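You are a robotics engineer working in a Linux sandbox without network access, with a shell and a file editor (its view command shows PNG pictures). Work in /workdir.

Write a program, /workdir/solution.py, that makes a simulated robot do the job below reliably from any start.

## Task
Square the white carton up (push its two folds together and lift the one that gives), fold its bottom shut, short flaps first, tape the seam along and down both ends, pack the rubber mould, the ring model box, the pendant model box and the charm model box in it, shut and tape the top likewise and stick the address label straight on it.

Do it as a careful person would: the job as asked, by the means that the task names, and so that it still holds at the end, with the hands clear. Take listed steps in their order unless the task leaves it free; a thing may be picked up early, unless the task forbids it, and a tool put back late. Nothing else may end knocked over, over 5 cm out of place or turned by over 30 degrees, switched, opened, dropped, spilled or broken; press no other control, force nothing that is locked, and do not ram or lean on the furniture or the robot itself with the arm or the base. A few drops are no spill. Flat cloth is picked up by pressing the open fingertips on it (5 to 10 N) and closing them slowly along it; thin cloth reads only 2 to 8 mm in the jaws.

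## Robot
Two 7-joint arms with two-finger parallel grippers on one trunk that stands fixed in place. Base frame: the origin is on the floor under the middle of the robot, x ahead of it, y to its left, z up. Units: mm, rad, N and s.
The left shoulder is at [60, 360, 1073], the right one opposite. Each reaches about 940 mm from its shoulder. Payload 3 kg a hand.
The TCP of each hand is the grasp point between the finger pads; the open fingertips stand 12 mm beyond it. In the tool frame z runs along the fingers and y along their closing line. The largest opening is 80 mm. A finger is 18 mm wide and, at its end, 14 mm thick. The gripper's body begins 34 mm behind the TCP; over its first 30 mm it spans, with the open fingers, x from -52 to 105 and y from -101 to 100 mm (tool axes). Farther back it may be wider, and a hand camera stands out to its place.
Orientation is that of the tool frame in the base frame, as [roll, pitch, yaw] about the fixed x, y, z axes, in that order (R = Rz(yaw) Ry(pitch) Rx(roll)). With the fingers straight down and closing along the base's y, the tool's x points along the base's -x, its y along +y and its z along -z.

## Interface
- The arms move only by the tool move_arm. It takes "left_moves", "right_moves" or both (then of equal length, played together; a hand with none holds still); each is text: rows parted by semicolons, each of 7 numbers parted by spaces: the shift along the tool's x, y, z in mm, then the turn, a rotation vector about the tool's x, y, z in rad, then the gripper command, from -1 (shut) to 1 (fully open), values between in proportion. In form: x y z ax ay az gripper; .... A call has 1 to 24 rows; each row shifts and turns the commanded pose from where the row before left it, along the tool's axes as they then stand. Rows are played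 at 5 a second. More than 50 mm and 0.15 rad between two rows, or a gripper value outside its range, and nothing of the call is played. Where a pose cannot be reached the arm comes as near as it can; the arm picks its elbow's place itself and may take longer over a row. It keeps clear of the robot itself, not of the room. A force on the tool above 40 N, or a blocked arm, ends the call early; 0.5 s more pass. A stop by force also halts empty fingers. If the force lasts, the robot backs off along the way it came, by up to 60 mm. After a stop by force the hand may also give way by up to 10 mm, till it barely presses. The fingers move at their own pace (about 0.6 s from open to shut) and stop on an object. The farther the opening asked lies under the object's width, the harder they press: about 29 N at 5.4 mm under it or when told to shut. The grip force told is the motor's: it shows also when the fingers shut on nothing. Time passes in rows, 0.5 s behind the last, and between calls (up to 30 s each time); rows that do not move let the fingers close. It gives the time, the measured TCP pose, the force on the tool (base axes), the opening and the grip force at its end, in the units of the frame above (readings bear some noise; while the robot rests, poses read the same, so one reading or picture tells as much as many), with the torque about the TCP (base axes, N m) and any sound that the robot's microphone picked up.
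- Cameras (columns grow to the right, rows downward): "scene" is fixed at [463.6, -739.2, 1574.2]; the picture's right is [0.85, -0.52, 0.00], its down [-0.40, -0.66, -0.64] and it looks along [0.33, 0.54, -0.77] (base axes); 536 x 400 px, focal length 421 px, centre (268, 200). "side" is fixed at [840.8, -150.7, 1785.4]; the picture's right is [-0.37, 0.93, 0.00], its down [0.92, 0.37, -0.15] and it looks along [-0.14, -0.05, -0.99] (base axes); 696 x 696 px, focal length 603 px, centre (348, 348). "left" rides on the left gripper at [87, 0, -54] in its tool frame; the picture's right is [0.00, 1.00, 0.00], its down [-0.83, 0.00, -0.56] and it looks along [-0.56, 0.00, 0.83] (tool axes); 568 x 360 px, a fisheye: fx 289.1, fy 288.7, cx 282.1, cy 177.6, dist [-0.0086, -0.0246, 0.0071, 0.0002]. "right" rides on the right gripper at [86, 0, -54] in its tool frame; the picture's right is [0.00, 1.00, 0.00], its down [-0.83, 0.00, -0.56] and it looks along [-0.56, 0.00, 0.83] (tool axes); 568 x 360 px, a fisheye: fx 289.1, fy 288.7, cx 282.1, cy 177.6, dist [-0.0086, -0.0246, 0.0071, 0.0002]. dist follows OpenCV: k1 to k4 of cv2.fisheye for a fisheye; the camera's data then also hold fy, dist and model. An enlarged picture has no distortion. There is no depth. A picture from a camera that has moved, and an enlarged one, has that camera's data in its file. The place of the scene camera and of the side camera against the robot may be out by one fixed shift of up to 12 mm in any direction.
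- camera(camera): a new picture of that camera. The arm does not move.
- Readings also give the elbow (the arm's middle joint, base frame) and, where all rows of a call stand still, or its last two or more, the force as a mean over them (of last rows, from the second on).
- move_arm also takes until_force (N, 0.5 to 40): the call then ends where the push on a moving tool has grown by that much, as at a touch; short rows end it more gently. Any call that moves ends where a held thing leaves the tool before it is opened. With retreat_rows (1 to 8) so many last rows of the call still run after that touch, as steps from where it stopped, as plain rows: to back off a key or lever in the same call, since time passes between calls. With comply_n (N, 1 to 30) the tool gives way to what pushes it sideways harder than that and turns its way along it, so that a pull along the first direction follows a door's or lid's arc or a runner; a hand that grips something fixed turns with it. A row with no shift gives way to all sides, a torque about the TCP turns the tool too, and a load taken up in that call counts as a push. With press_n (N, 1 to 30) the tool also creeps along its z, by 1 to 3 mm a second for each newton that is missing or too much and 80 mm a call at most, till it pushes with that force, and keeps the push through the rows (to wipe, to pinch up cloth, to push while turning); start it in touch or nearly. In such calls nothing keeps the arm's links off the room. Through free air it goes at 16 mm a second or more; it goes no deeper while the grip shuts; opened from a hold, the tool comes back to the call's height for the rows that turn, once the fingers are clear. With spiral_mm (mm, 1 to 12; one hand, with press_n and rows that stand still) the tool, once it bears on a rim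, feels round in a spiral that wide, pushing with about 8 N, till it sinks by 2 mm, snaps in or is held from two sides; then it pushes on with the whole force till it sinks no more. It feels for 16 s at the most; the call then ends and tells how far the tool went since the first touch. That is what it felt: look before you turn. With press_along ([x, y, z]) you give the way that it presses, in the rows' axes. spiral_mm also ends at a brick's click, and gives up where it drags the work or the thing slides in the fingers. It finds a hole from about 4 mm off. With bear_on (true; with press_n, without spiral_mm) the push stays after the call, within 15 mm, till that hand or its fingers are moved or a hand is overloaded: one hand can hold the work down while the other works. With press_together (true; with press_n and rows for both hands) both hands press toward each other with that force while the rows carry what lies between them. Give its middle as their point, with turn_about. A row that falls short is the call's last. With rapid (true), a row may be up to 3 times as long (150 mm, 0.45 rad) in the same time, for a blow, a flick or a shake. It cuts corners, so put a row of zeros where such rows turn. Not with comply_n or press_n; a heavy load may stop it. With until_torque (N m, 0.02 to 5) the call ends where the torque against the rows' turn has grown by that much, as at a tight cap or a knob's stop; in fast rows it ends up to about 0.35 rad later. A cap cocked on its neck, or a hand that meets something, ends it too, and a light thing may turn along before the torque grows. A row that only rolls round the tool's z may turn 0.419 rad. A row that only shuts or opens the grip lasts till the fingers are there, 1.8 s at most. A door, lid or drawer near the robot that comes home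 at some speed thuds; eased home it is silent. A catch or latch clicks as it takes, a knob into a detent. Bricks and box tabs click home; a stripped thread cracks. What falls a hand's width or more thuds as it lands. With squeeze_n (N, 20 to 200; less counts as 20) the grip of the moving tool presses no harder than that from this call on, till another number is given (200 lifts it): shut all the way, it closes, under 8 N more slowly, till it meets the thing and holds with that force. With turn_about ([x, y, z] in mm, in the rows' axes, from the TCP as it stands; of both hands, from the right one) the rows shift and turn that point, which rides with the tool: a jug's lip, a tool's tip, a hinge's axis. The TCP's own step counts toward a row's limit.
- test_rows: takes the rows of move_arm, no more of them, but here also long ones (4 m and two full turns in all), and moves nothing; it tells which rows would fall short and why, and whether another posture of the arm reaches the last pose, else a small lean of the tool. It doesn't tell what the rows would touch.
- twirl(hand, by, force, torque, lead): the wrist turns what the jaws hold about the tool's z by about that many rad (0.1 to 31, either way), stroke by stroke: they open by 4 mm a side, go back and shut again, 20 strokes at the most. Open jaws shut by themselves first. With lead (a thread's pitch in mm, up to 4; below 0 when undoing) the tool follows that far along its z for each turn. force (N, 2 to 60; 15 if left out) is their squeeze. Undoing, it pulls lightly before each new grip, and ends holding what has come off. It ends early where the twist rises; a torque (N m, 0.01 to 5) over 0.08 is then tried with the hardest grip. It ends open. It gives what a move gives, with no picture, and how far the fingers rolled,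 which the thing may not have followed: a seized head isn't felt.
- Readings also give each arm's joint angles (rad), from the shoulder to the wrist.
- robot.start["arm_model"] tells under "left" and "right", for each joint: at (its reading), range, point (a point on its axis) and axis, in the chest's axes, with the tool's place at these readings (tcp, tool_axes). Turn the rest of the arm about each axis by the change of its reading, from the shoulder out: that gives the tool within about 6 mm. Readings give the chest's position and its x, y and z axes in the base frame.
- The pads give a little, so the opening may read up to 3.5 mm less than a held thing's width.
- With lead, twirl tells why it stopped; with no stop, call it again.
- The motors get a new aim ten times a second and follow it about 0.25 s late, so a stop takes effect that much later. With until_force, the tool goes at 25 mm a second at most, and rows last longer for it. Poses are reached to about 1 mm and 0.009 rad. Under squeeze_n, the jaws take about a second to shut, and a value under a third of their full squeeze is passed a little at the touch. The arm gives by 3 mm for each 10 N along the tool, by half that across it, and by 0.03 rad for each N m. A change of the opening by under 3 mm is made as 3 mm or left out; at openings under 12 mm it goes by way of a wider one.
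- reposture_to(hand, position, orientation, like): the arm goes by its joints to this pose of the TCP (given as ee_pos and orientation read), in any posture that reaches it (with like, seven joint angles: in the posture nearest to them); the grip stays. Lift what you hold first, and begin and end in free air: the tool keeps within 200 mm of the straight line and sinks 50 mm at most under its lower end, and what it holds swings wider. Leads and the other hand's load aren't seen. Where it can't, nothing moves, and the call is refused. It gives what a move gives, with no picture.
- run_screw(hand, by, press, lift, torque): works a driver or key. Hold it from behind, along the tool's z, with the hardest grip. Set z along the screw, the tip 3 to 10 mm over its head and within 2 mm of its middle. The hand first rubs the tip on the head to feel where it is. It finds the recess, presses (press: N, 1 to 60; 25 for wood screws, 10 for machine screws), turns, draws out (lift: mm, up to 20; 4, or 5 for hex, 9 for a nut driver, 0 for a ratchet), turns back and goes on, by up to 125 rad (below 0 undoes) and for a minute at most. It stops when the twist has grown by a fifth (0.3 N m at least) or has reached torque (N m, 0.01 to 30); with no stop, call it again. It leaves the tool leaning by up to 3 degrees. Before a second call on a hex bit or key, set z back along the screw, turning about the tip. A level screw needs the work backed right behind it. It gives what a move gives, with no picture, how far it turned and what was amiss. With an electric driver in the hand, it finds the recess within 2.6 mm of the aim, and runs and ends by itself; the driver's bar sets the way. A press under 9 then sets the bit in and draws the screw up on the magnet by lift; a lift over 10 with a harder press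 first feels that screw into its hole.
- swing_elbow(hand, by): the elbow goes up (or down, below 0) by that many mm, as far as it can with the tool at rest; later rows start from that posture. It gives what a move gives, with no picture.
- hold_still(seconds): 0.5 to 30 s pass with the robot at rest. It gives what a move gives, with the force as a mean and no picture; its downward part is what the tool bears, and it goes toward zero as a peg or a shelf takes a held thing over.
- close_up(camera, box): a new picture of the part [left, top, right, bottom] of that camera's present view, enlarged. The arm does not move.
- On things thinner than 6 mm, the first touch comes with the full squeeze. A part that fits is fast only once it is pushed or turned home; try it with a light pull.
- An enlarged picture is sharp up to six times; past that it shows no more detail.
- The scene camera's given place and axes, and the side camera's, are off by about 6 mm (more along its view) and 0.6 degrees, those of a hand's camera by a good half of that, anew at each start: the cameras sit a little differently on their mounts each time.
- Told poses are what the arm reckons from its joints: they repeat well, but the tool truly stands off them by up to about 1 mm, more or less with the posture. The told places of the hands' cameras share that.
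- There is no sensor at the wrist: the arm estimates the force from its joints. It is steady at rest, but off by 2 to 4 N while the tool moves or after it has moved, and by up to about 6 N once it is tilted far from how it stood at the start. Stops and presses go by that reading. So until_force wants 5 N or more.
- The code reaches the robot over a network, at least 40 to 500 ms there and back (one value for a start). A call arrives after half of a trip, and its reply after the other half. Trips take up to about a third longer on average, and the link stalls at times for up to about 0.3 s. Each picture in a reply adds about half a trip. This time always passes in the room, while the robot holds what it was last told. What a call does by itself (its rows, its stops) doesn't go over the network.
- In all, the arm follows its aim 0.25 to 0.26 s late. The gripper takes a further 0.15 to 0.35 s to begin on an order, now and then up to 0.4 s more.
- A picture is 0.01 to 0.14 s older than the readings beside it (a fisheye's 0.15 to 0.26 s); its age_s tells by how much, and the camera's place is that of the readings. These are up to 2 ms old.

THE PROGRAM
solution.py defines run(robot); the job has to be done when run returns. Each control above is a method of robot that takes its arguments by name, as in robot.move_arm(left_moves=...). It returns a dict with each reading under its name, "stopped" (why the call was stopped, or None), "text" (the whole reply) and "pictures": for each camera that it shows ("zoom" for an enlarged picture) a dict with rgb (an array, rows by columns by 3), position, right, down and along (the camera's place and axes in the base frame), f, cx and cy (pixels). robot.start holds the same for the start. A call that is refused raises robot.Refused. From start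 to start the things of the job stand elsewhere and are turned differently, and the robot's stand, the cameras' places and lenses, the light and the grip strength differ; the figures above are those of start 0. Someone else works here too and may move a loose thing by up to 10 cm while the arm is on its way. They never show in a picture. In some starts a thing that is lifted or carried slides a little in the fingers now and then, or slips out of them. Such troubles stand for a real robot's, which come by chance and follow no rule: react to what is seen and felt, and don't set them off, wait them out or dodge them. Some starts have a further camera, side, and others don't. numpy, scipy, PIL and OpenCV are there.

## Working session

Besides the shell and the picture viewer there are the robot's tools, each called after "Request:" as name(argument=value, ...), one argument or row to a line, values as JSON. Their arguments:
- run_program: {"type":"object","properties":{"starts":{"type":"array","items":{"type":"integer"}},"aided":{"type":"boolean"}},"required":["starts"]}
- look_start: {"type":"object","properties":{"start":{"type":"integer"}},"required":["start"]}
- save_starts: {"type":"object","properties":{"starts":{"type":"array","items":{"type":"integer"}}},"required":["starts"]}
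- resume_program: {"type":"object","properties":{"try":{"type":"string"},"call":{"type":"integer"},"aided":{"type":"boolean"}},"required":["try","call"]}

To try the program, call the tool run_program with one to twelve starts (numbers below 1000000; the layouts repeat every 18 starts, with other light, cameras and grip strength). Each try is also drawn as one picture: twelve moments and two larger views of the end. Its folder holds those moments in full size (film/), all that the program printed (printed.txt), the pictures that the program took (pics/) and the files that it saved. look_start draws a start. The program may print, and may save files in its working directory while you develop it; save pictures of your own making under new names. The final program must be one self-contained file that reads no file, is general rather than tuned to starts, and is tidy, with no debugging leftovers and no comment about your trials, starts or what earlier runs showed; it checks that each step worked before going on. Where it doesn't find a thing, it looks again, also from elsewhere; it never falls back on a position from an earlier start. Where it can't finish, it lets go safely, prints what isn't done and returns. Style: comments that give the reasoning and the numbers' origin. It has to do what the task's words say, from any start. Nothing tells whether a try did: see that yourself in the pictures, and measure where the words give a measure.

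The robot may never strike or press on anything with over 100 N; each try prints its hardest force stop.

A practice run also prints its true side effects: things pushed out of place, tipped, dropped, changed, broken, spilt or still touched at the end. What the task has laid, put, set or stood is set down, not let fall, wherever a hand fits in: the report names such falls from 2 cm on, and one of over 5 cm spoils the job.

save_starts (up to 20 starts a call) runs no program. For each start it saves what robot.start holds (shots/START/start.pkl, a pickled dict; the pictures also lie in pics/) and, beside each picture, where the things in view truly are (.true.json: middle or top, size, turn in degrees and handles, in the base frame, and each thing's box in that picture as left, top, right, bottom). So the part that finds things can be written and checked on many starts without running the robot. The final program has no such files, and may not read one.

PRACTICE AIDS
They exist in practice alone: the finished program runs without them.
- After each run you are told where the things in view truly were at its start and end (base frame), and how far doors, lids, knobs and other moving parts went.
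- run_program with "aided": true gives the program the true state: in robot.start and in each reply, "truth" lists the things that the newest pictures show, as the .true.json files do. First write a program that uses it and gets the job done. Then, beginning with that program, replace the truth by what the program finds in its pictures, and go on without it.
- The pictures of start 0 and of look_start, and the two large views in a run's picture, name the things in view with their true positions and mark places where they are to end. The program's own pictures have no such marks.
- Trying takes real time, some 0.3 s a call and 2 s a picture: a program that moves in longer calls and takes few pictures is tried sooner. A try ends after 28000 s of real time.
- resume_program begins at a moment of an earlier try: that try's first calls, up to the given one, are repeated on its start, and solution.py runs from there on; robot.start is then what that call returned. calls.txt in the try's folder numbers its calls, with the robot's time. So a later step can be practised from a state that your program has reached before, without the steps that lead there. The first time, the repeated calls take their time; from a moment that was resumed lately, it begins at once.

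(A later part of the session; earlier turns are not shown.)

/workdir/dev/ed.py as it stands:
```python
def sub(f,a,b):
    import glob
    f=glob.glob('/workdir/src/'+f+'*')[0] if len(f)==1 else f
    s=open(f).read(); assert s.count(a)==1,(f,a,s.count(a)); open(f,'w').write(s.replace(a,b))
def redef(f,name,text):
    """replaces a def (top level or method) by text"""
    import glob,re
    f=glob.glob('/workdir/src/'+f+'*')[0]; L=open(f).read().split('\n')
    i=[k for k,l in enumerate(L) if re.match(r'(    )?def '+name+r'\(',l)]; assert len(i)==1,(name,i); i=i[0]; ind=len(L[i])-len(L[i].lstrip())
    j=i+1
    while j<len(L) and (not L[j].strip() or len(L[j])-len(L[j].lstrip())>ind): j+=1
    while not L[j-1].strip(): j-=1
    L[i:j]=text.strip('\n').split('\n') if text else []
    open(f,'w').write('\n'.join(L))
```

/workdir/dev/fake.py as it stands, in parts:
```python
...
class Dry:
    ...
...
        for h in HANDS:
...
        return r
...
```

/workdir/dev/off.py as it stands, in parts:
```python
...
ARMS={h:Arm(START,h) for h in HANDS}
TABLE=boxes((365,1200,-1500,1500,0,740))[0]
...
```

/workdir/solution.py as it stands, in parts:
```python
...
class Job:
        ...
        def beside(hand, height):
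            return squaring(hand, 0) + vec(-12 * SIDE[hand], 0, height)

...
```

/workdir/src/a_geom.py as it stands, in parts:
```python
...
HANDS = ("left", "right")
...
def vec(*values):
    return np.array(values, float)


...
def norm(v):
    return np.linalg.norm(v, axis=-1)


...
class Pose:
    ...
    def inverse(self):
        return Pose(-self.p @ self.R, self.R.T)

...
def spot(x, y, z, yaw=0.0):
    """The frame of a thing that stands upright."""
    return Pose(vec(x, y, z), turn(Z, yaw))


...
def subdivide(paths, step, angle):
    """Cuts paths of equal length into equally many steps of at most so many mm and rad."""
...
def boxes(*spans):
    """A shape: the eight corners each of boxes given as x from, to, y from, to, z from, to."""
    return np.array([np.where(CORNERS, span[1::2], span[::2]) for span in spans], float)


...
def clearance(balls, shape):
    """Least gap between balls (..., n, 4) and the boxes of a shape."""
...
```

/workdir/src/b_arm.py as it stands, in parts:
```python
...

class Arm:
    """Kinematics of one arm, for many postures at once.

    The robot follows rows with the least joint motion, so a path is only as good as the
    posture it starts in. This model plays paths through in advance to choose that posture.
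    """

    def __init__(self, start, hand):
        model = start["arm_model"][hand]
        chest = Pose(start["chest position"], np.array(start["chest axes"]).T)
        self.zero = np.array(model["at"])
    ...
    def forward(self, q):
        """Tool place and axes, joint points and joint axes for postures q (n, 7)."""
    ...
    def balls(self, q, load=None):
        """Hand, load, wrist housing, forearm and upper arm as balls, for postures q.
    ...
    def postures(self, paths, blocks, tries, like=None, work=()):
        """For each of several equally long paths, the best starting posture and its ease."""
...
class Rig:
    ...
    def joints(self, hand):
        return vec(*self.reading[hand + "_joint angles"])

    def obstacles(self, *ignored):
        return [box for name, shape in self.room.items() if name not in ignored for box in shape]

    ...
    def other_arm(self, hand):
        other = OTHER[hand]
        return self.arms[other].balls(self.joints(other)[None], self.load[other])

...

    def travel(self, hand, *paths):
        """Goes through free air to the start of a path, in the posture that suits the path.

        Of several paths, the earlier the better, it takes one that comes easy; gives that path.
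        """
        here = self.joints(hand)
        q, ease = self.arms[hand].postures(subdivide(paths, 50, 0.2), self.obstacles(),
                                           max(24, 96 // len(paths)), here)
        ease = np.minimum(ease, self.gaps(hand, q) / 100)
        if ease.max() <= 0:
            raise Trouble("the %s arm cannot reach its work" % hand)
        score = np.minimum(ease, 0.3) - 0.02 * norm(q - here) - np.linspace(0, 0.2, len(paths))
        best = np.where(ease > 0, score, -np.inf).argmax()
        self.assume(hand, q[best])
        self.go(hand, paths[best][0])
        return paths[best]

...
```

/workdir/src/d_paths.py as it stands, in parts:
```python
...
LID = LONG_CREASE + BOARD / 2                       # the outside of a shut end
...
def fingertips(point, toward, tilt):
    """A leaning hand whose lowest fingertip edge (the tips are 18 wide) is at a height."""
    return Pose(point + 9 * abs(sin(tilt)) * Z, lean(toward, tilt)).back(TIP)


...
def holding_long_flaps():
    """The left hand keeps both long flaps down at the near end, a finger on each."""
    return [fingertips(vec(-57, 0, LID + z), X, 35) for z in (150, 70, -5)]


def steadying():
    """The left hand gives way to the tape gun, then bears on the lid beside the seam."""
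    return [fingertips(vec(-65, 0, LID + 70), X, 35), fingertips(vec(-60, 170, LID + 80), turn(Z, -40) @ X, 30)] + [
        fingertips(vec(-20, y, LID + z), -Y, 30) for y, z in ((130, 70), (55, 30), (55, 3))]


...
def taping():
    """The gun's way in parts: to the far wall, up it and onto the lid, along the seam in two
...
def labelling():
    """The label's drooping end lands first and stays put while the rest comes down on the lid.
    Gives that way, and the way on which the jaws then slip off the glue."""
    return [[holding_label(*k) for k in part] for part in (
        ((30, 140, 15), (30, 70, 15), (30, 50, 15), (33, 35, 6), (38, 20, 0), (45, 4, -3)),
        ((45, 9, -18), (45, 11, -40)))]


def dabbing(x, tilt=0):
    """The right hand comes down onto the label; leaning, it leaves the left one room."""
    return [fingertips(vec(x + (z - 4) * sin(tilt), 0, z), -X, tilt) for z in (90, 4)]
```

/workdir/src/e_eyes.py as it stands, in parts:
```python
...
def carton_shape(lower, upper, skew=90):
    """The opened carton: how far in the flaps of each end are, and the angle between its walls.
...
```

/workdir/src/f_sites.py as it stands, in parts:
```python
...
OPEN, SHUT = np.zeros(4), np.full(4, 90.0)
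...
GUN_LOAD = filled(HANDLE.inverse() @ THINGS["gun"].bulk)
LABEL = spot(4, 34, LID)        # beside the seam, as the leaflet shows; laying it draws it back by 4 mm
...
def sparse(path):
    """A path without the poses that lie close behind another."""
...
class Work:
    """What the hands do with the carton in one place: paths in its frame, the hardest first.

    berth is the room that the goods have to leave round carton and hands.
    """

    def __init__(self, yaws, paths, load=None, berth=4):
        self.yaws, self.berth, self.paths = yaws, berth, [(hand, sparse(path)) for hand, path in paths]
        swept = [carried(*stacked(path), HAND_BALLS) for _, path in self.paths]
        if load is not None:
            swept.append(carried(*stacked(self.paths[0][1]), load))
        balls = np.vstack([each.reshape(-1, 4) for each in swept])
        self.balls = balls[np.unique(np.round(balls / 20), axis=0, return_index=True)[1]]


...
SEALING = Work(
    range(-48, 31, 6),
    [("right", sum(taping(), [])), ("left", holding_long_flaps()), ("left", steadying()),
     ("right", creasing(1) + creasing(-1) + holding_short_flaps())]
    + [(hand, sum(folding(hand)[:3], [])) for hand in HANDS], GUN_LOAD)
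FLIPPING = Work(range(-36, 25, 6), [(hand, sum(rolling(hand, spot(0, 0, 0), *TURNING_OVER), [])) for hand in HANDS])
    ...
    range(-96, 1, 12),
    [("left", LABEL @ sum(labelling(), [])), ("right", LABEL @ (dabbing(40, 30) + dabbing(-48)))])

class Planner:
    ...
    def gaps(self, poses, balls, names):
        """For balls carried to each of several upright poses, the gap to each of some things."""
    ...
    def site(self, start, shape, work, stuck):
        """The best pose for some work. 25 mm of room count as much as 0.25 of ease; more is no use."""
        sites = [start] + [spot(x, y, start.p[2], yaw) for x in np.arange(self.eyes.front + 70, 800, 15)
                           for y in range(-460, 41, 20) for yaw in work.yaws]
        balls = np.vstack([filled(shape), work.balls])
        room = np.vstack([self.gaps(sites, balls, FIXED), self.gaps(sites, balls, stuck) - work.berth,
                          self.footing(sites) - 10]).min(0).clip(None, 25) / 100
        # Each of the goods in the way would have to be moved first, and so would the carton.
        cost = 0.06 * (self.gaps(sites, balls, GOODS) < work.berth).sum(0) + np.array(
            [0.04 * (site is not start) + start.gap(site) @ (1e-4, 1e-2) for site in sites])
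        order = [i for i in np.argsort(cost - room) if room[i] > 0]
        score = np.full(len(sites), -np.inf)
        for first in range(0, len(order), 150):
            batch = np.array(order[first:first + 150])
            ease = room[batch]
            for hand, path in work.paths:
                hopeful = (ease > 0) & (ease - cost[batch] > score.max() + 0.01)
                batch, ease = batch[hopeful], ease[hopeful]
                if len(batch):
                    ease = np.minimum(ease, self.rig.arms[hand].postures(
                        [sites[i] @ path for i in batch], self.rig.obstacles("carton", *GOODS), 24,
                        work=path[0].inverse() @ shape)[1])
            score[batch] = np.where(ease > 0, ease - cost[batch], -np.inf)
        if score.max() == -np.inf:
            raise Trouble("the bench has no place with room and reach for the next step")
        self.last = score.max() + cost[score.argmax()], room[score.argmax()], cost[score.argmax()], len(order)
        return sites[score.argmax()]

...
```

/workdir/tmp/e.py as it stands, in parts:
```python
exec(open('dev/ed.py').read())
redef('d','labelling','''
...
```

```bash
            path = self.carton @ creasing(1 - k, angle)
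            rig.grip("right", 0)
            rig.go("right", path[:2])
            rig.go("right", path[2:-1], step=6)
            rig.go("right", [path[-1], self.carton @ holding_short_flaps()[0]])
            eyes.expect(k, 58)
        raise Trouble("the short flaps do not stay in")

    def fold_long_flap(self, hand, k):
        """Folds a long flap flat. It springs back by half, which still keeps the short flaps down."""
        rig = self.rig
        approach, first, second, back = self.carton @ list(folding(hand, self.eyes.upper[k]))
        rig.go(hand, approach[1:-1], step=25)
        rig.go(hand, approach[-1:] + first, step=5); st('f40',[hand])
        if hand == "left":
            rig.shift("right", 130 * Z, step=15)
            rig.shift("right", self.carton.R @ vec(0, -100, 40))
        rig.go(hand, second, step=8); st('f95',[hand])
        rig.go(hand, back)
        self.eyes.expect([0, 2, k], (87, 87, 45))

    def stand_by_flaps(self, k):
        self.take_stand({hand: sum(folding(hand), []) for hand in HANDS}, 70)
        pictures = self.confirm([self.eyes.shoot(hand) for hand in HANDS])
        check(self.eyes.flap(k, pictures) > 30, "a long flap does not stay in")

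    def tape(self):
        rig, eyes = self.rig, self.eyes
        self.bring(SEALING)
        self.pick("right", "gun", lambda: [HANDLE], 60, 200)
        rig.travel("right", self.carton @ sparse(sum(taping(), []))); eyes.shoot('right')
        self.confirm([eyes.look("left", self.carton.p + 60 * Z, self.carton.yaw - 50, 400, 55)])
        self.draw_tape()
        eyes.expect(range(4), SHUT)
        self.put("right", "gun", HANDLE, [eyes.places["gun"]])
        for hand, end, yaw in (("left", -1, -25), ("right", 1, 150)):
            picture = eyes.look(hand, self.carton.p, self.carton.yaw + yaw, 380, 50)
            self.confirm([picture])
            check(eyes.taped(end, picture), "the tape does not run along the seam and down both ends")

    def press_roller(self):
        """Shifts the gun along its length till the roller bears on the lid with 10 N; gives that shift.

        The force reading errs by as much as the tape needs to stick. The arm's give tells it
        better, 0.45 mm for each newton.
        """
        rig, shift = self.rig, 0
        for _ in range(3):
            aim, at = (pose @ GUN_GRIP.inverse() for pose in (rig.aim["right"], rig.pose("right")))
            missing = np.clip(4.5 + (aim.p - at.p)[2], -4, 4)
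            if abs(missing) < 1:
                break
            rig.shift("right", missing * aim.R[:, 0], step=3); gr('  press')
            shift += missing
        return shift

    def draw_tape(self):
        """One strip from the far wall to the near one, while the left hand holds the carton."""
        rig, carton = self.rig, self.carton
        parts, steady = iter(carton @ taping()), carton @ steadying()
        deeper, inward = 0, 0

        def draw(path=None, step=7):
            rig.go("right", [pose + (inward - deeper * pose.R[:, 0]) for pose in path or next(parts)], step=step); gr('draw')

        self.take_stand({"left": holding_long_flaps() + steadying()}, 70)
        rig.go("left", carton @ holding_long_flaps()[1:], step=12); st('hold',['left'])
        draw(step=20)
        draw()
        deeper = self.press_roller()
        draw()
        rig.go("left", steady[:3], step=25)
        draw()
        rig.go("left", steady[3:], step=20)
        rig.bear("left", 14)
        draw()
        inward = rig.bear("right", 7, carton.R[:, 0]); gr('bear')
        draw()
        rig.sounds.clear()
        for pose in next(parts):
            if not rig.heard("snap"):
                draw([pose])
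        draw(step=15)
        rig.go("left", steady[:1:-1], step=25)

    # ------------------------------------------------------------ packing

    def pack(self, name):
        """Makes two stacks by turns. In the task's order each thing ends 15 mm above the other
        stack, which the camera has to clear."""
        rig, eyes = self.rig, self.eyes
        if name in self.used:
            return
        count = list(GOODS).index(name)
        side = 1 - 2 * (count % 2)
        height = sum(thing.shape[..., 2].max() for thing in list(GOODS.values())[count::-2])
        self.bring(FILLING)
        if not self.grasps("right", name):
            self.set_aside(name, [], hand_over=True)
        self.pick("right", name, lambda: self.grasps("right", name), 80, 20)
        self.confirm([eyes.look("right", self.carton @ vec(0, 25 * side, 60), self.carton.yaw + 90 * side, 310, 10)])
        path = rig.travel("right", self.carton @ packing(side, height))
        check(rig.opening("right") > 20, "the %s slipped from the hand" % name)
        rig.go("right", path[1], step=25)
        rig.go("right", path[2:], step=5, until_force=8); st('down',['right']); print((self.carton.inverse()@rig.pose('right')).p,FLOOR+height)
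        arrived = rig.pose("right").p[2] < path[-1].p[2] + 14
        if arrived:
            self.let_go("right")
        rig.go("right", [pose for pose in path[::-1] if pose.p[2] > rig.aim["right"].p[2]], step=15)
        check(arrived, "the hand does not get into the carton")
        check(eyes.sees_packed(name), "the %s is not seen in the carton" % name)
        self.used.append(name)

    # ------------------------------------------------------------ the label

    def address(self):
        if "feeder" not in self.used:
            self.bring(ADDRESSING)
            self.take_label()
        if self.rig.load["left"] is not None:
            self.lay_label()
        self.smooth_label()

    def take_label(self):
        rig, eyes = self.rig, self.eyes
        rig.grip("left", 60)
        self.hover("left", "feeder", lambda: [OFFERED @ holding_label(30, 0, -25)])
        label = eyes.places["feeder"] @ OFFERED
        rig.go("left", label @ [holding_label(30, 0, -25), holding_label(30, 0)], step=10)
        rig.grip("left", 0, squeeze_n=200); st('pinch',['left'])
        rig.go("left", label @ [holding_label(30, 40), holding_label(30, 150, -30)], step=8)
        check(shown([eyes.shoot("left")], label @ brick(40, 40, 0), "dark").mean() > 0.5, "the label stays on the feeder")
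        rig.load["left"] = filled(boxes((-38, 38, -60, 0, 0, 100)))
        self.used.append("feeder")

    def lay_label(self):
        """The glue clings to a finger, so the right hand holds the label down while the left draws away."""
        rig, eyes = self.rig, self.eyes
        rig.travel("left", self.carton @ LABEL @ sparse(sum(labelling(), [])))
        rig.grip("right", 30)
        self.confirm([eyes.look("right", self.carton.p, self.carton.yaw + 110, 340, 40)])
        label = self.carton @ LABEL; print('goal',label.p,label.yaw)
        lay, leave = label @ labelling()
        rig.go("left", lay, step=6)
        rig.go("right", rig.travel("right", label @ (dabbing(40, 30) + dabbing(-48)))[1], step=20)
        rig.bear("right", 12)
        rig.grip("left", 10)
        rig.load["left"] = None
        rig.go("left", leave, step=1.5)
        rig.shift("left", label.R @ vec(-90, 0, 90))
        rig.shift("right", 60 * Z)

    def smooth_label(self):
        """Dabs the label down all over, as wiping would drag the carton; then checks it by its red band."""
        rig, label = self.rig, self.carton @ LABEL
        rig.park("left")
        rig.travel("right", label @ (dabbing(48) + dabbing(-48)))
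        for x, opening in ((-4, 30), (-34, 30), (-50, 44), (26, 44), (42, 44)):
            down = label @ dabbing(x)[1]
            rig.jaws["right"] = opening
            rig.go("right", [down + 25 * Z, down], step=12)
            rig.bear("right", 12)
            rig.shift("right", 30 * Z)
        rig.jaws["right"] = 80
        rig.shift("right", 100 * Z)
        pictures = self.confirm([self.eyes.look("right", self.carton.p, label.yaw, 320, 25)]); snap('right','res',None,0,['address'])
        seen, share = locate(boxes((-20, -7, -33, 33, 0, 1)), self.carton @ LABEL, pictures, "red", 10); print('  label',seen.p,seen.yaw,share)
        check(share > 0.6 and close(seen, self.carton @ LABEL, 20, 5), "the label does not lie straight on the lid")
        rig.park("right")


def run(robot):
    job = Job(robot)
    for name, step in job.steps:
        step()
E
cat > dev/fake.py <<'E'
"""kinematics-only dry run of the whole job: python3 dev/fake.py layouts..."""
import sys,builtins,traceback
exec(open('/workdir/dev/off.py').read())
LOG=[]
def print(*a): LOG.append(' '.join(map(str,a)))
def st(*a): pass
snap=tr=gr=st
class Dry:
    class Refused(Exception): pass
    def __init__(s):
        s.start=START; s.q={h:vec(*START[h+'_joint angles']) for h in HANDS}; s.cmd={h:s.fk(h) for h in HANDS}; s.o=dict.fromkeys(HANDS,80.); s.n=0; s.worst=(1,'')
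        s.start=dict(START,**s.read())
    def fk(s,h): p,R=ARMS[h].forward(s.q[h][None])[:2]; return Pose(p[0],R[0])
    def read(s,text=''):
        r=dict(stopped=None,text=text); s.n+=1
        for h in HANDS:
            P=s.cmd[h]; r.update({h+'_ee_pos':P.p,h+'_orientation':Rotation.from_matrix(P.R).as_euler('xyz'),h+'_force':[0,0,0],h+'_opening':s.o[h],h+'_joint angles':s.q[h]})
        return r
    def move_arm(s,**k):
        text=''; rig=s.job.rig; rows={h:[vec(*map(float,r.split())) for r in k[h+'_moves'].split(';')] for h in HANDS if h+'_moves' in k}
        for i in range(len(list(rows.values())[0])):
            for h in rows:
                r=rows[h][i]; s.cmd[h]=P=s.cmd[h]@Pose(r[:3],Rotation.from_rotvec(r[3:6]).as_matrix()); o=40*(r[6]+1)
                if o>0: s.o[h]=o; s.shut=getattr(s,'shut',set())-{h}
                elif h not in getattr(s,'shut',()):
                    s.o[h]=0; s.shut|={h}
                    for n in ['gun',*GOODS]:
                        if n in rig.room and distances(P.p[None],rig.room[n])[0]<8: s.o[h]=np.ptp(s.job.eyes.places[n]@THINGS[n].shape@P.R[:,1])
                q,e=ARMS[h].follow(s.q[h][None],P.p[None],P.R[None],6); s.q[h]=q[0]
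                if e[0]<s.worst[0]: s.worst=(round(e[0],2),h[0]+':'+where())
                if e[0]<=-1: text+=h+' hand out of'; s.cmd[h]=s.fk(h)
            a,b=[ARMS[h].balls(s.q[h][None])[0] for h in HANDS]; g=(norm(a[:,None,:3]-b[:,:3])-a[:,None,3]-b[:,3]).min()
            if g<s.near[0]: s.near=(round(g),where())
            for h,B in zip(HANDS,(a,b)):
                for n in ['leaflet','feeder','gun','neighbours',*GOODS]:
                    if n in rig.room and distances(s.cmd[h].p[None],rig.room[n])[0]>30:
                        g=clearance(B,rig.room[n])
                        if g<s.hit[0]: s.hit=(round(float(g)),n.split()[0],where())
        return s.read(text)
    def reposture_to(s,hand,like,**k): s.q[hand]=vec(*like); s.cmd[hand]=s.fk(hand); return s.read()
def where(): return '/'.join([f.name for f in traceback.extract_stack() if hasattr(Job,f.name) and f.name[0]!='_'][-2:])
def state(L):
    fs=[f for f in sorted(glob.glob('/workdir/runs/*/ck_01.pkl')) if int(f.split('start')[1].split('/')[0].split('_')[0])%18==L and f.split('/')[3]>'080']
    if fs: c=pickle.load(open(fs[-1],'rb'))['state']; e=unplain(c['eyes']); return c['rig']['room'],e['places'],(e['front'],e['right'],e['left'])
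    r,e,_=world(L); return r.room,e.places,(e.front,e.right,e.left)
_check=check
def check(w,c):
    if 'between the hands' not in c and 'label' not in c: _check(w,c)
shown=lambda *a:np.ones(1); locate=lambda s,g,*a:(g,1)
def dry(N,verbose=False):
    rng=np.random.default_rng(N); LOG.clear()
    robot=Dry(); robot.near=robot.hit=(99,''); job=robot.job=Job(robot); rig,e=job.rig,job.eyes; rig.room,e.places,(e.front,e.right,e.left)=state(N%18); e.top=740
    e.shoot=lambda h:1; e.flap=lambda k,p:e.upper[k]; e.taped=e.sees_packed=lambda *a:True
    def rec(n,p):
        P=e.places[n]; k=1 if n=='carton' else .4; return e.place(n,Pose(P.p+k*vec(*rng.normal(0,1.5,2),0),turn(Z,k*rng.normal(0,.5))@P.R))
    e.recognise=rec
    def touch(h,by,force=6): rig.shift(h,by-10*unit(by),step=20); return rig.pose(h)
    def bear(h,f,along=-Z,most=20): rig.shift(h,.6*f*along); return .6*f*along
    rig.touch,rig.bear=touch,bear
    _site=job.planner.site
    def site(*a): r=_site(*a); print('site',r.p[:2].round().astype(int),round(r.yaw),'%.2f'%job.planner.last[0]); return r
    job.planner.site=site; t=time.time(); res='ok'
    try:
        for name,step in job.steps[1:]: step()
    except Trouble as x: res='FAIL %s: %s @%s'%(name,x,'/'.join(f.name for f in traceback.extract_tb(x.__traceback__)[1:]))
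    builtins.print(N,res,'%ds'%(time.time()-t),'n%d'%robot.n,'ease',*robot.worst,'arms',*robot.near,'hit',*robot.hit,'|',' '.join(l[5:] if l[0]=='s' else l.split()[1][:3]+('!' if 'True' in l else '') for l in LOG if l.startswith(('site','  aside'))),flush=True)
    return job
if __name__=='__main__':
    for N in sys.argv[1:]: job=dry(int(N))
E
(python3 dev/fake.py 0 1 2 3 4 5 6 > tmp/f1.txt 2>&1 & python3 dev/fake.py 7 8 9 10 12 13 14 > tmp/f2.txt 2>&1; wait); cat tmp/f1.txt tmp/f2.txt
```

```text
0 ok 79s n618 ease 0.07 r:tape/draw_tape arms 1 fold/fold_long_flap hit -4 feeder address/take_label | [ 582 -240] -96 0.25 rin [ 642 -160] -24 0.20 [ 612 -300] -6 0.24 [ 628 -300] -30 0.25 [ 628 -180] -30 0.22 [ 629 -192] -30 0.25
1 ok 114s n660 ease 0.18 r:tape/draw_tape arms 1 fold/fold_long_flap hit -4 feeder address/take_label | [ 532 -340] -102 0.19 [ 652 -180] -24 0.18 [ 562 -240] 6 0.25 rin [ 578 -240] -24 0.25 rub! rin! [ 608 -120] -18 0.20 [ 611 -129] -17 0.25
2 FAIL tape the bottom: the left arm cannot reach its work @tape/draw_tape/take_stand/travel 52s n156 ease 0.36 r:tape arms 1 fold/fold_long_flap hit 16 ring erect/lock | [ 528 -280] -114 0.25 [ 512 -240] 12 0.12
3 FAIL tape the bottom: the left arm cannot reach its work @tape/draw_tape/take_stand/travel 58s n196 ease 0.16 l:erect/square arms 1 fold/fold_long_flap hit 2 feeder set_aside/pick | [ 432 -140] -96 0.21 rub rin [ 522 -260] 12 0.15
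4 FAIL tape the bottom: the left arm cannot reach its work @tape/draw_tape/take_stand/travel 75s n162 ease 0.33 r:tape arms 1 fold/fold_long_flap hit 23 ring erect/lock | [ 498 -260] -114 0.24 [ 528 -260] 12 0.16
5 ok 112s n721 ease 0.12 r:pack/pick arms 1 fold/fold_long_flap hit -4 feeder address/take_label | [ 548 -180] -96 0.25 rub rin [622 -60] -18 0.24 [578 -40] 0 0.25 rub [562 -40] -12 0.25 rub! rin! pen! [562 -20] -12 0.22 [562 -20] -12 0.25
6 ok 83s n613 ease 0.14 l:erect/lock arms 1 fold/fold_long_flap hit -4 feeder address/take_label | [ 532 -280] -96 0.12 [ 622 -140] -24 0.15 [548 -20] 6 0.15 [ 578 -240] -24 0.25 [578 -80] -18 0.18 [578 -80] -24 0.25
7 ok 83s n641 ease -0.06 r:tape/draw_tape arms 1 fold/fold_long_flap hit -4 feeder address/take_label | [ 618 -300] -96 0.13 pen [ 662 -180] -24 0.18 [ 662 -220] 6 0.16 [ 678 -300] -36 0.25 rin! [ 662 -140] -24 0.22 [ 662 -140] -60 0.25
8 FAIL tape the bottom: the left arm cannot reach its work @tape/draw_tape/take_stand/travel 53s n182 ease 0.26 l:erect/lock arms 1 fold/fold_long_flap hit 14 pendant stand_up/roll | [ 485 -160] -96 0.23 rub [ 530 -260] 12 0.16
9 FAIL tape the bottom: the left arm cannot reach its work @tape/draw_tape/take_stand/travel 66s n184 ease 0.19 r:bring/drag arms 1 fold/fold_long_flap hit 0 ring stand_up/roll | [ 450 -220] -108 0.22 rub [ 525 -280] 6 0.12
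10 FAIL tape the bottom: the left arm cannot reach its work @tape/draw_tape/take_stand/travel 76s n218 ease 0.27 r:tape arms 1 fold/fold_long_flap hit 15 feeder set_aside/pick | [ 448 -120] -96 0.25 rin pen cha [ 522 -180] 18 0.13
12 ok 102s n668 ease 0.12 l:set_aside/pick arms 1 fold/fold_long_flap hit -4 feeder address/take_label | [ 532 -360] -102 0.16 [608 -60] -18 0.21 cha [ 562 -380] -18 0.17 [ 578 -300] -24 0.25 rub! cha! [ 592 -140] -30 0.17 [ 594 -141] -28 0.25
13 FAIL tape the bottom: the left arm cannot reach its work @tape/draw_tape/take_stand/travel 50s n161 ease 0.24 r:bring/drag arms 1 fold/fold_long_flap hit 16 ring erect/lock | [ 482 -200] -102 0.23 [ 512 -180] 18 0.13
14 FAIL tape the bottom: the left arm cannot reach its work @tape/draw_tape/take_stand/travel 50s n160 ease 0.26 l:erect/lock arms 1 fold/fold_long_flap hit 9 rubber stand_up/roll | [ 500 -160] -96 0.25 [ 530 -260] 12 0.16
```

```bash
cd /workdir && export OMP_NUM_THREADS=1 && cat > tmp/q.py <<'E'
__name__='x'; exec(open('dev/fake.py').read()); P=builtins.print
job=dry(2); rig=job.rig; c=job.carton
path=c@sparse(holding_long_flaps()+steadying())
q,e=ARMS['left'].postures(subdivide([path],50,.2),rig.obstacles(),96,rig.joints('left')); P(q,e,rig.gaps('left',q),rig.joints('right'))
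a=ARMS['left'].balls(q)[0]; b=rig.other_arm('left')[0]; D=norm(a[:,None,:3]-b[:,:3])-a[:,None,3]-b[:,3]; i,j=np.unravel_index(D.argmin(),D.shape); P(D.min(),i-len(a),j-len(b),c.inverse()@a[i,:3],c.inverse()@b[j,:3])
P((c.inverse()@b[-12:,:3]).round().T); P((c.inverse()@a[-12:,:3]).round().T); P(clearance(a,rig.obstacles()),(norm(a[:-12,None,:3]-a[-4:,:3])-a[:-12,None,3]-60).min())
E
python3 tmp/q.py
```

```text
2 FAIL tape the bottom: the left arm cannot reach its work @tape/draw_tape/take_stand/travel 45s n156 ease 0.36 r:tape arms 1 fold/fold_long_flap hit 16 ring erect/lock | [ 528 -280] -114 0.25 [ 512 -240] 12 0.12
[[ 0.78  0.55  0.49  1.42 -0.9   1.28  1.74]] [0.09] [-131.1] [ 0.44  0.9  -0.88  1.19  2.07  2.19  1.72]
-81.10354376574337 -18 -5 [-181.47   -0.    382.67] [-178.29  -18.64  363.54]
[[ 160.  174.  188.   97.   28.  -41. -110. -178. -222. -304. -385. -466.]
 [-207. -206. -206. -169. -131.  -94.  -56.  -19.   38.   22.    5.  -11.]
 [ 318.  366.  414.  343.  348.  353.  358.  364.  405.  339.  274.  209.]]
[[-155. -195. -235. -178. -185. -192. -199. -206. -206. -234. -263. -291.]
 [  83.   92.  100.  164.  242.  320.  397.  475.  548.  595.  641.  688.]
 [ 404.  376.  347.  402.  412.  422.  432.  441.  479.  389.  299.  209.]]
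100.64985503597664 429.82894485605533
```

```bash
cd /workdir && export OMP_NUM_THREADS=1 && cat > tmp/x.py <<'E'
exec(open('dev/ed.py').read())
sub('b','''

class Arm:''','''

def room_for(poses):
    """What a hand and its wrist take up at some poses, with a margin, as boxes."""
    return [pose @ boxes((-85, 85, -85, 85, -340, -40))[0] for pose in poses]


class Arm:''')
sub('b','def travel(self, hand, *paths):','def travel(self, hand, *paths, beside=()):')
sub('b','''it takes one that comes easy; gives that path.
''','''it takes one that comes easy; gives that path.
        The posture leaves room for the other hand at the poses beside.
''')
sub('b','postures(subdivide(paths, 50, 0.2), self.obstacles(),','postures(subdivide(paths, 50, 0.2), self.obstacles() + room_for(beside),')
sub('d','for z in (150, 70, -5)]','for z in (115, 70, -5)]')
sub('f','''    berth is the room that the goods have to leave round carton and hands.''','''    On the first path the hand may have a load, and the other hand beside it at some poses.
    berth is the room that the goods have to leave round carton and hands.''')
sub('f','''load=None, berth=4):
        self.yaws, self.berth, self.paths = yaws, berth, [(hand, sparse(path)) for hand, path in paths]
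''','''load=None, beside=(), berth=4):
        self.yaws, self.beside, self.berth = yaws, room_for(beside), berth
        self.paths = [(hand, sparse(path)) for hand, path in paths]
''')
sub('f','for hand in HANDS], GUN_LOAD)','for hand in HANDS], GUN_LOAD, holding_long_flaps())')
sub('f','''    [("left", LABEL @ sum(labelling(), [])), ("right", LABEL @ (dabbing(40, 30) + dabbing(-48)))])''','''    [("right", LABEL @ dabbing(40, 30)), ("left", LABEL @ sum(labelling(), [])),
     ("right", LABEL @ (dabbing(48) + dabbing(-48)))], beside=LABEL @ labelling()[1])''')
sub('f','''            for hand, path in work.paths:
''','''            for k, (hand, path) in enumerate(work.paths):
''')
sub('f','work=path[0].inverse() @ shape)[1])','work=path[0].inverse() @ [*shape, *(() if k else work.beside)])[1])')
sub('g','''rig.travel("right", self.carton @ sparse(sum(taping(), [])));''','''rig.travel("right", self.carton @ sparse(sum(taping(), [])), beside=self.carton @ holding_long_flaps());''')
sub('g','''rig.travel("right", label @ (dabbing(40, 30) + dabbing(-48)))[1]''','''rig.travel("right", label @ dabbing(40, 30), beside=leave)[1]''')
sub('dev/fake.py',"if g<s.near[0]:","if g<s.near[0] and 'fold_long' not in where():")
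sub('dev/fake.py',"if g<s.hit[0]:","if g<s.hit[0] and not (n=='feeder' and 'take_label' in where()):")
E
python3 tmp/x.py; cat > dev/dry.sh <<'E'
#!/bin/bash
cd /workdir; export OMP_NUM_THREADS=1; echo "$@" | xargs -n1 -P2 python3 dev/fake.py 2>&1 | sort -n | sed 's/\[ */[/g; s/  */ /g'
E
chmod +x dev/dry.sh; dev/dry.sh 2 3 9 10 13 7
```

```text
2 FAIL tape the bottom: the right arm cannot reach its work @tape/travel 61s n150 ease 0.22 l:crease/take_stand arms 80 bring/review hit 16 ring erect/lock | [528 -280] -114 0.25 [588 -280] -30 0.10
3 ok 143s n668 ease 0.1 r:tape/draw_tape arms 29 address/lay_label hit 2 feeder set_aside/pick | [432 -140] -96 0.21 rub rin [568 -180] -24 0.10 [448 -120] 0 0.20 pen [449 -117] -1 0.21 pen! [538 -220] -30 0.10 [537 -224] -29 0.25
7 ok 101s n641 ease -0.06 r:tape/draw_tape arms 29 address/lay_label hit 15 pendant turn_over/roll | [618 -300] -96 0.13 pen [662 -180] -24 0.18 [662 -220] 6 0.16 [678 -300] -36 0.25 rin! [662 -140] -24 0.22 [662 -140] -60 0.25
9 ok 159s n655 ease -0.0 r:tape/draw_tape arms 29 address/lay_label hit 0 ring stand_up/roll | [450 -220] -108 0.22 rub [555 40] 0 0.12 rin cha [480 -120] -12 0.25 [474 -124] -10 0.25 [540 40] 0 0.17 [510 40] 0 0.25
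10 FAIL tape the bottom: the right arm cannot reach its work @tape/travel 94s n213 ease 0.28 l:erect/lock arms 99 hit 15 feeder set_aside/pick | [448 -120] -96 0.25 rin pen cha [478 -260] 18 0.10
13 ok 132s n636 ease 0.08 l:address/lay_label arms 29 address/lay_label hit 1 ring turn_over/roll | [482 -200] -102 0.23 [558 -60] -18 0.12 [542 -40] 12 0.25 rub [588 -120] -24 0.25 rub! [498 20] -6 0.14 [512 20] -12 0.25
```

```bash
cd /workdir && export OMP_NUM_THREADS=1 && cat > tmp/q.py <<'E'
import sys
exec(open('dev/off.py').read())
shape=carton_shape(OPEN,vec(87,45,87,45)); W=SEALING
ys=range(-420,61,60)
for yaw in map(int,sys.argv[1:]):
    print('yaw',yaw)
    for x in (460,520,580,640,700):
        S=[spot(x,y,789,yaw) for y in ys]; E=[]
        for k,(h,p) in enumerate(W.paths):
            E.append(ARMS[h].postures([s@p for s in S],[TABLE],48 if k==0 else 16,work=p[0].inverse()@[*shape,*(() if k else W.beside)])[1])
        f=lambda e:' '.join('%2d'%(100*v) if v>0 else ' .' for v in e)
        print(' ',x,f(E[0]),'|',f(np.minimum(E[1],E[2])),'|',f(np.min(E[3:],0)))
E
python3 tmp/q.py -90 -60 -45 -30 > tmp/f1.txt & python3 tmp/q.py -15 0 20 45 > tmp/f2.txt; wait; cat tmp/f1.txt tmp/f2.txt
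```

```text
yaw -90
  460  .  .  .  .  .  .  .  .  . |  .  .  .  .  . 17 44 51 46 |  .  .  .  .  .  .  .  .  .
  520  .  .  .  .  .  .  .  .  . |  .  .  .  .  .  .  . 28 47 |  .  .  .  .  .  .  .  .  .
  580  .  .  .  .  .  .  .  .  . |  .  .  .  .  .  .  .  .  . |  .  .  .  .  .  .  .  .  .
  640  .  .  .  .  .  .  .  .  . |  .  .  .  .  .  .  .  .  . |  .  .  .  .  .  .  .  .  .
  700  .  .  .  .  .  .  .  .  . |  .  .  .  .  .  .  .  .  . |  .  .  .  .  .  .  .  .  .
yaw -60
  460  .  .  .  .  .  .  .  .  . |  .  . 19 30 29 32 35 22 27 |  .  .  .  .  .  6  3  . 14
  520  .  .  .  .  .  .  .  .  . |  .  .  .  . 35 32 26 28 34 |  .  .  .  .  .  .  . 12 25
  580  .  .  .  .  .  .  .  .  . |  .  .  .  .  . 13 38 37 42 |  .  .  .  .  .  .  .  .  .
  640  .  .  .  .  .  .  .  .  . |  .  .  .  .  .  .  .  .  7 |  .  .  .  .  .  .  .  .  .
  700 19  .  .  .  .  .  .  .  . |  .  .  .  .  .  .  .  .  . |  .  .  .  .  .  .  .  .  .
yaw -45
  460  .  .  .  .  .  .  .  .  . |  . 23 33 36 32 37 38 36 22 |  .  .  .  . 10 14 15  . 13
  520  .  .  .  .  .  .  .  .  . |  .  . 27 33 34 32 34  7 12 |  .  .  .  . 14 19 25 15 20
  580  9 10  .  .  .  .  .  .  . |  .  .  . 21 31 32 16 19 19 |  .  .  .  .  .  . 25 31 14
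  640 13 16 19 10  .  .  .  .  . |  .  .  .  .  . 21 34 34 32 |  .  .  .  .  .  .  .  .  .
  700  . 28 31 15  .  .  .  .  . |  .  .  .  .  .  .  .  .  . |  .  .  .  .  .  .  .  .  .
yaw -30
  460  .  .  .  .  .  .  .  .  . |  4 21 33 38 33 32 33 36 28 |  . 19 15  .  .  . 15 19 18
  520  .  .  .  .  .  .  .  .  . |  . 19 26 39 38 37 39 38 22 |  . 10 31 25 19 16 17 22 29
  580  .  .  . 10  7 10  .  .  . |  .  . 26 32 37 36 33 35  9 |  .  . 13 41 36 32 34 38 25
  640  .  . 17 20 25 22 10  .  . |  .  .  . 29 36 38 36 32 33 |  .  .  .  . 22 39 39 36 30
  700  .  .  .  .  .  7  7  .  . |  .  .  .  .  . 30 37 33 30 |  .  .  .  .  .  .  .  .  .
yaw -15
  460  .  .  .  .  .  .  .  .  . |  .  9 25 20 17 16 17 22 21 |  8 15 17 23 24 21 20 22 27
  520  .  .  .  .  . 10  .  9  6 |  .  9 26 31 26 25 26 29 34 |  . 23 34 39 41 39 36 38 35
  580  .  .  .  .  9 14 22 31 21 |  .  7 25 33 38 35 34 36 38 |  .  . 28 46 54 55 54 47 40
  640  .  .  .  .  .  .  .  .  . |  .  . 19 31 37 40 39 35 38 |  .  .  . 39 50 63 58 46 22
  700  .  .  .  .  .  .  .  .  . |  .  .  . 18 28 36 35 37 35 |  .  .  .  . 31 37 16  .  .
yaw 0
  460 21  .  .  .  .  .  . 10 17 |  .  . 15 10 10 10 10 10  . | 12 14 15 19 26 35 39 44 43
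  520  . 14  .  .  .  .  . 16 28 |  .  . 16 18 12 10 10 11 17 |  3 25 32 35 41 41 51 60 51
  580  .  .  .  .  .  .  .  .  . |  .  . 14 28 23 20 17 20 25 |  . 18 33 48 49 58 64 64 50
  640  .  .  .  .  .  .  .  .  . |  .  .  8 28 34 29 28 28 31 |  .  . 22 40 56 63 52 35  .
  700  .  .  .  .  .  .  .  .  . |  .  .  . 22 33 41 39 38 40 |  .  .  . 29 41 27  .  .  .
yaw 20
  460  .  . 19 13  .  .  .  .  . |  .  .  .  .  .  .  6  .  . | 11 12 15 18 17 27 22 15 12
  520  .  .  .  .  .  .  .  .  . |  .  .  .  .  .  3  6 10 11 |  5 25 33 28 20 23 31 32 29
  580  .  .  .  .  .  .  .  .  . |  .  .  . 11 10 10 10  6 10 |  . 18 35 38 35 30 35 40 39
  640  .  .  .  .  .  .  .  .  . |  .  .  .  6 15 16 12 10 10 |  .  . 30 45 55 51 41 23  .
  700  .  .  .  .  .  .  .  .  . |  .  .  .  . 22 21 22 21 22 |  .  .  . 25 39 19  .  .  .
yaw 45
  460  .  .  .  .  .  .  .  .  . |  .  .  .  .  .  .  .  .  . |  3 14 12 12 15 22 13  . 14
  520  .  .  .  .  .  .  .  .  . |  .  .  .  .  .  .  .  .  . |  . 19 29 29 33 37 20 15 25
  580  .  .  .  .  .  .  .  .  . |  .  .  .  .  .  .  .  .  . |  .  .  7 30 38 11 14 31 25
  640  .  .  .  .  .  .  .  .  . |  .  .  .  .  .  .  1  3  . |  .  .  .  .  .  .  .  .  .
  700  .  .  .  .  .  .  .  .  . |  .  .  .  .  .  2 10 10  8 |  .  .  .  .  .  .  .  .  .
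```

```bash
cd /workdir && export OMP_NUM_THREADS=1 && cat > tmp/q.py <<'E'
import sys
exec(open('dev/off.py').read())
shape=carton_shape(OPEN,vec(87,45,87,45)); W=SEALING; A=ARMS['right']; print(A.low,A.high)
T=taping(); keys=[T[0][0],T[0][2],T[2][0],T[3][1],T[4][3],T[5][0],T[7][1]]
for site in ((520,-180,-15),(520,-240,-30),(480,-120,0),(560,-240,-15)):
    s=spot(*site[:2],789,site[2]); print(site)
    for k,p in enumerate(keys):
        q,e=A.postures([[s@p]],[TABLE],300,work=p.inverse()@[*shape,*(W.beside if k<3 else [])]); print('  ',k,e,q[0],(s@p).p.round(),(A.forward(q)[2][0,3]).round())
E
python3 tmp/q.py
```

```text
[-2.86 -1.73 -2.86  0.1  -2.86 -0.58 -3.65] [2.86 1.73 2.86 3.04 2.86 3.12 2.08]
(520, -180, -15)
   0 [0.71] [-0.32  0.5   0.25  1.71  1.57  1.37  1.37] [ 760. -244. 1102.] [ 278. -410. 1311.]
   1 [0.69] [-0.26  0.91  0.18  1.51  1.56  1.39  1.39] [ 783. -250.  908.] [ 353. -421. 1203.]
   2 [0.86] [-0.73  0.41  0.7   2.18  1.57  1.25  0.88] [ 635. -211. 1017.] [ 232. -443. 1338.]
   3 [0.26] [-1.44  1.44  1.2   2.62 -2.22 -0.32 -3.03] [ 408. -150. 1034.] [ 177. -664. 1083.]
   4 [-1.] [ 1.28 -1.63 -0.44  2.94  1.8  -0.02 -0.55] [ 247. -107.  923.] [   3. -676. 1129.]
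   5 [-0.07] [-1.31  1.63  0.3   2.94 -1.55 -0.48  0.66] [ 248. -107.  875.] [ 163. -654.  976.]
   6 [0.22] [-1.58  1.51  1.39  2.81 -2.31 -0.14 -2.91] [ 349. -134. 1093.] [ 138. -677. 1078.]
(520, -240, -30)
   0 [0.79] [-0.82  0.42  0.62  1.91  1.57  1.21  1.29] [ 735. -364. 1102.] [ 225. -466. 1334.]
   1 [0.81] [-0.6   0.81  0.36  1.73  1.57  1.26  1.27] [ 755. -376.  908.] [ 310. -495. 1234.]
   2 [0.71] [ 1.78 -0.55 -1.93  2.33  1.57  0.98  0.78] [ 623. -300. 1017.] [ 175. -528. 1328.]
   3 [0.25] [-1.71  1.47  1.7   2.78  2.25  0.05 -0.78] [ 420. -182. 1034.] [  99. -682. 1114.]
   4 [-1.] [ 0.85 -1.63 -0.59  2.94  2.65 -0.03 -1.24] [275. -98. 923.] [-115. -631. 1123.]
   5 [0.1] [-1.53  1.51  0.86  2.94  2.04  0.45 -2.34] [277. -99. 875.] [ 136. -675. 1038.]
   6 [0.16] [-1.76  1.39  1.93  2.87  2.7   0.11 -1.09] [ 366. -151. 1093.] [  79. -674. 1159.]
(480, -120, 0)
   0 [0.67] [-0.01  0.54  0.08  1.63  1.57  1.5   1.4 ] [ 728. -120. 1102.] [ 294. -355. 1301.]
   1 [0.64] [0.02 0.95 0.05 1.42 1.57 1.51 1.43] [ 752. -120.  908.] [ 365. -351. 1190.]
   2 [0.91] [-0.39  0.4   0.5   2.13  1.51  1.38  0.92] [ 599. -120. 1017.] [ 250. -396. 1336.]
   3 [0.16] [ 0.95 -0.39 -0.82  2.87  1.57  1.25  0.25] [ 364. -120. 1034.] [  70. -450. 1387.]
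   4 [0.18] [-1.39  1.49  0.51  2.85 -2.51 -0.33  1.83] [ 197. -120.  923.] [ 157. -668. 1027.]
   5 [0.14] [-1.35  1.58  0.44  2.71 -2.58 -0.37  1.84] [ 199. -120.  875.] [ 164. -659.  994.]
   6 [0.21] [-1.44  1.41  1.49  2.7  -2.64 -0.37 -2.45] [ 303. -120. 1093.] [ 182. -660. 1118.]
(560, -240, -15)
   0 [0.62] [-0.24  0.64  0.06  1.48  1.57  1.5   1.46] [ 800. -304. 1102.] [ 309. -417. 1277.]
   1 [0.56] [-0.23  1.05  0.04  1.24  1.58  1.51  1.51] [ 823. -310.  908.] [ 368. -429. 1157.]
   2 [1.] [-0.52  0.46  0.37  2.01  1.53  1.4   0.96] [ 675. -271. 1017.] [ 256. -437. 1323.]
   3 [0.26] [ 0.92 -0.33 -1.04  2.77  1.57  1.24  0.26] [ 448. -210. 1034.] [  77. -454. 1385.]
   4 [0.13] [-1.49  1.4   0.55  2.86 -2.12 -0.44  1.52] [ 287. -167.  923.] [ 128. -679. 1056.]
   5 [0.1] [-1.44  1.5   0.47  2.72 -2.19 -0.48  1.53] [ 288. -167.  875.] [ 140. -672. 1021.]
   6 [0.18] [-1.63  1.38  1.47  2.6  -2.59 -0.4  -2.49] [ 389. -194. 1093.] [ 125. -676. 1125.]
```

```bash
cd /workdir && export OMP_NUM_THREADS=1 && cat > tmp/q.py <<'E'
import sys
exec(open('dev/off.py').read())
shape=carton_shape(OPEN,vec(87,45,87,45)); W=SEALING
ys=range(-360,61,60); D=int(sys.argv[1])*X; T=taping()
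hold=[fingertips(vec(-60,0,LID+z),X,12) for z in (115,70,-5)]
paths=[('right',sparse(T[0]+T[1][:-1]+[p+D for p in T[1][-2:]+sum(T[2:],[])])),('left',sparse(hold+[p+D for p in hold[:0:-1]+steadying()[1:]]))]
for yaw in (-45,-30,-15,0,15):
    print('shift',D[0],'yaw',yaw)
    for x in (420,470,520,570,620,670):
        o=[]
        for z in (789,864):
            S=[spot(x,y,z,yaw) for y in ys]
            E=[ARMS[h].postures([s@p for s in S],[TABLE],32,work=p[0].inverse()@[*shape,*(() if k else room_for(hold))])[1] for k,(h,p) in enumerate(paths)]
            o.append(E)
        f=lambda e:' '.join('%2d'%(100*v) if v>0 else ' .' for v in e); o=np.min(o,0)
        print(' ',x,f(o[0]),'|',f(o[1]))
E
python3 tmp/q.py 100 > tmp/f1.txt & python3 tmp/q.py 160 > tmp/f2.txt; wait; paste tmp/f1.txt tmp/f2.txt
```

```text
shift 100.0 yaw -45	shift 160.0 yaw -45
  420  .  .  .  .  .  .  .  . |  .  . 25 36 41 37 35 29	  420  .  .  .  .  .  .  .  . |  .  .  . 24 34 32 32 29
  470  .  .  .  .  .  .  .  . |  .  .  . 33 42 43 35 36	  470  .  .  .  .  .  .  .  . |  .  .  .  . 10 38 33 34
  520  .  9  .  .  .  .  .  . |  .  .  .  . 29 46 42 39	  520 10  .  .  .  .  .  .  . |  .  .  .  .  .  . 21 34
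  570 10  7  .  .  .  .  .  . |  .  .  .  .  .  . 29 43	  570 21 22 20  .  .  .  .  . |  .  .  .  .  .  .  .  .
  620 21 20 14  .  .  .  .  . |  .  .  .  .  .  .  .  .	  620 22 36 38 21  .  .  .  . |  .  .  .  .  .  .  .  .
  670 31 34 25 10  .  .  .  . |  .  .  .  .  .  .  .  .	  670  .  . 25 29 14  .  .  . |  .  .  .  .  .  .  .  .
shift 100.0 yaw -30	shift 160.0 yaw -30
  420  .  .  .  .  .  .  .  . |  . 14 27 38 44 45 41 31	  420  .  .  .  .  .  .  .  . |  .  . 17 31 37 39 38 31
  470  .  .  .  .  .  .  .  . |  .  9 23 36 44 46 40 33	  470  .  .  . 10  .  .  .  . |  .  .  . 27 37 43 35 31
  520  .  . 10 10 11  .  .  . |  .  . 20 32 42 50 43 35	  520  .  .  6 11 18 12  .  . |  .  .  .  . 30 42 43 35
  570  .  .  6 14 20  .  .  . |  .  .  . 15 38 47 52 44	  570  . 22 23 24 30 26 15  . |  .  .  .  .  .  . 25 38
  620 13 22 26 32 28 22 10  . |  .  .  .  .  . 15 35 42	  620  .  .  .  3 19 24 22 13 |  .  .  .  .  .  .  .  .
  670  .  .  . 17 25 26 20  7 |  .  .  .  .  .  .  .  .	  670  .  .  .  .  .  .  .  . |  .  .  .  .  .  .  .  .
shift 100.0 yaw -15	shift 160.0 yaw -15
  420  .  .  .  .  .  7  .  . |  . 14 30 42 43 42 41 34	  420  .  .  .  .  . 10 16  . |  .  . 23 36 44 40 35 33
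  470  .  .  .  .  6  . 15  . |  .  8 27 37 46 46 42 39	  470 13  .  .  .  7 20 30 22 |  .  . 17 30 42 45 42 39
  520  9  .  .  . 11 20 26 19 |  .  . 23 35 44 51 46 41	  520  . 13 13 16 26 26 36 31 |  .  .  . 26 38 45 47 36
  570  . 14 11 16 25 27 37 34 |  .  . 14 31 41 47 52 46	  570  .  .  .  .  .  .  .  . |  .  .  .  . 32 42 48 46
  620  .  .  .  .  .  .  .  . |  .  .  . 23 31 44 50 52	  620  .  .  .  .  .  .  .  . |  .  .  .  .  . 18 35 42
  670  .  .  .  .  .  .  .  . |  .  .  .  .  . 33 43 47	  670  .  .  .  .  .  .  .  . |  .  .  .  .  .  .  .  .
shift 100.0 yaw 0	shift 160.0 yaw 0
  420  .  .  .  .  .  .  . 17 |  . 15 25 24 19 19 22 26	  420 16  .  .  .  . 10 16 27 |  .  5 25 31 26 21 27 35
  470 16  .  .  .  .  . 14 25 |  .  8 30 37 34 33 34 36	  470  . 20 17 12 13 18 14  . |  .  . 23 36 36 34 34 38
  520  . 17 14  .  . 17 24  2 |  .  . 24 39 42 40 44 44	  520  .  .  .  .  .  .  .  . |  .  .  7 33 44 45 42 43
  570  .  .  .  .  .  .  .  . |  .  . 13 32 45 45 46 48	  570  .  .  .  .  .  .  .  . |  .  .  . 22 39 45 55 51
  620  .  .  .  .  .  .  .  . |  .  .  . 25 39 48 52 52	  620  .  .  .  .  .  .  .  . |  .  .  .  . 27 40 49 56
  670  .  .  .  .  .  .  .  . |  .  .  .  . 31 42 51 54	  670  .  .  .  .  .  .  .  . |  .  .  .  .  . 21 41 49
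shift 100.0 yaw 15	shift 160.0 yaw 15
  420 17 17  .  .  .  .  . 18 |  .  4 14 11  .  6  0  .	  420  . 19 16  4 15 16  .  . |  .  4 14 13  6  .  2 10
  470  . 14 16 11 13 13 11  . |  .  5 17 20 12 10 10 12	  470  .  .  .  .  .  .  .  . |  .  . 17 23 19 13 10 15
  520  .  .  .  .  .  .  .  . |  .  . 22 26 22 20 18 24	  520  .  .  .  .  .  .  .  . |  .  . 19 28 28 25 23 24
  570  .  .  .  .  .  .  .  . |  .  . 12 32 33 29 29 31	  570  .  .  .  .  .  .  .  . |  .  .  . 30 37 35 35 35
  620  .  .  .  .  .  .  .  . |  .  .  . 27 42 42 41 40	  620  .  .  .  .  .  .  .  . |  .  .  .  . 37 46 45 46
  670  .  .  .  .  .  .  .  . |  .  .  .  . 34 46 45 44	  670  .  .  .  .  .  .  .  . |  .  .  .  .  . 32 43 49
```

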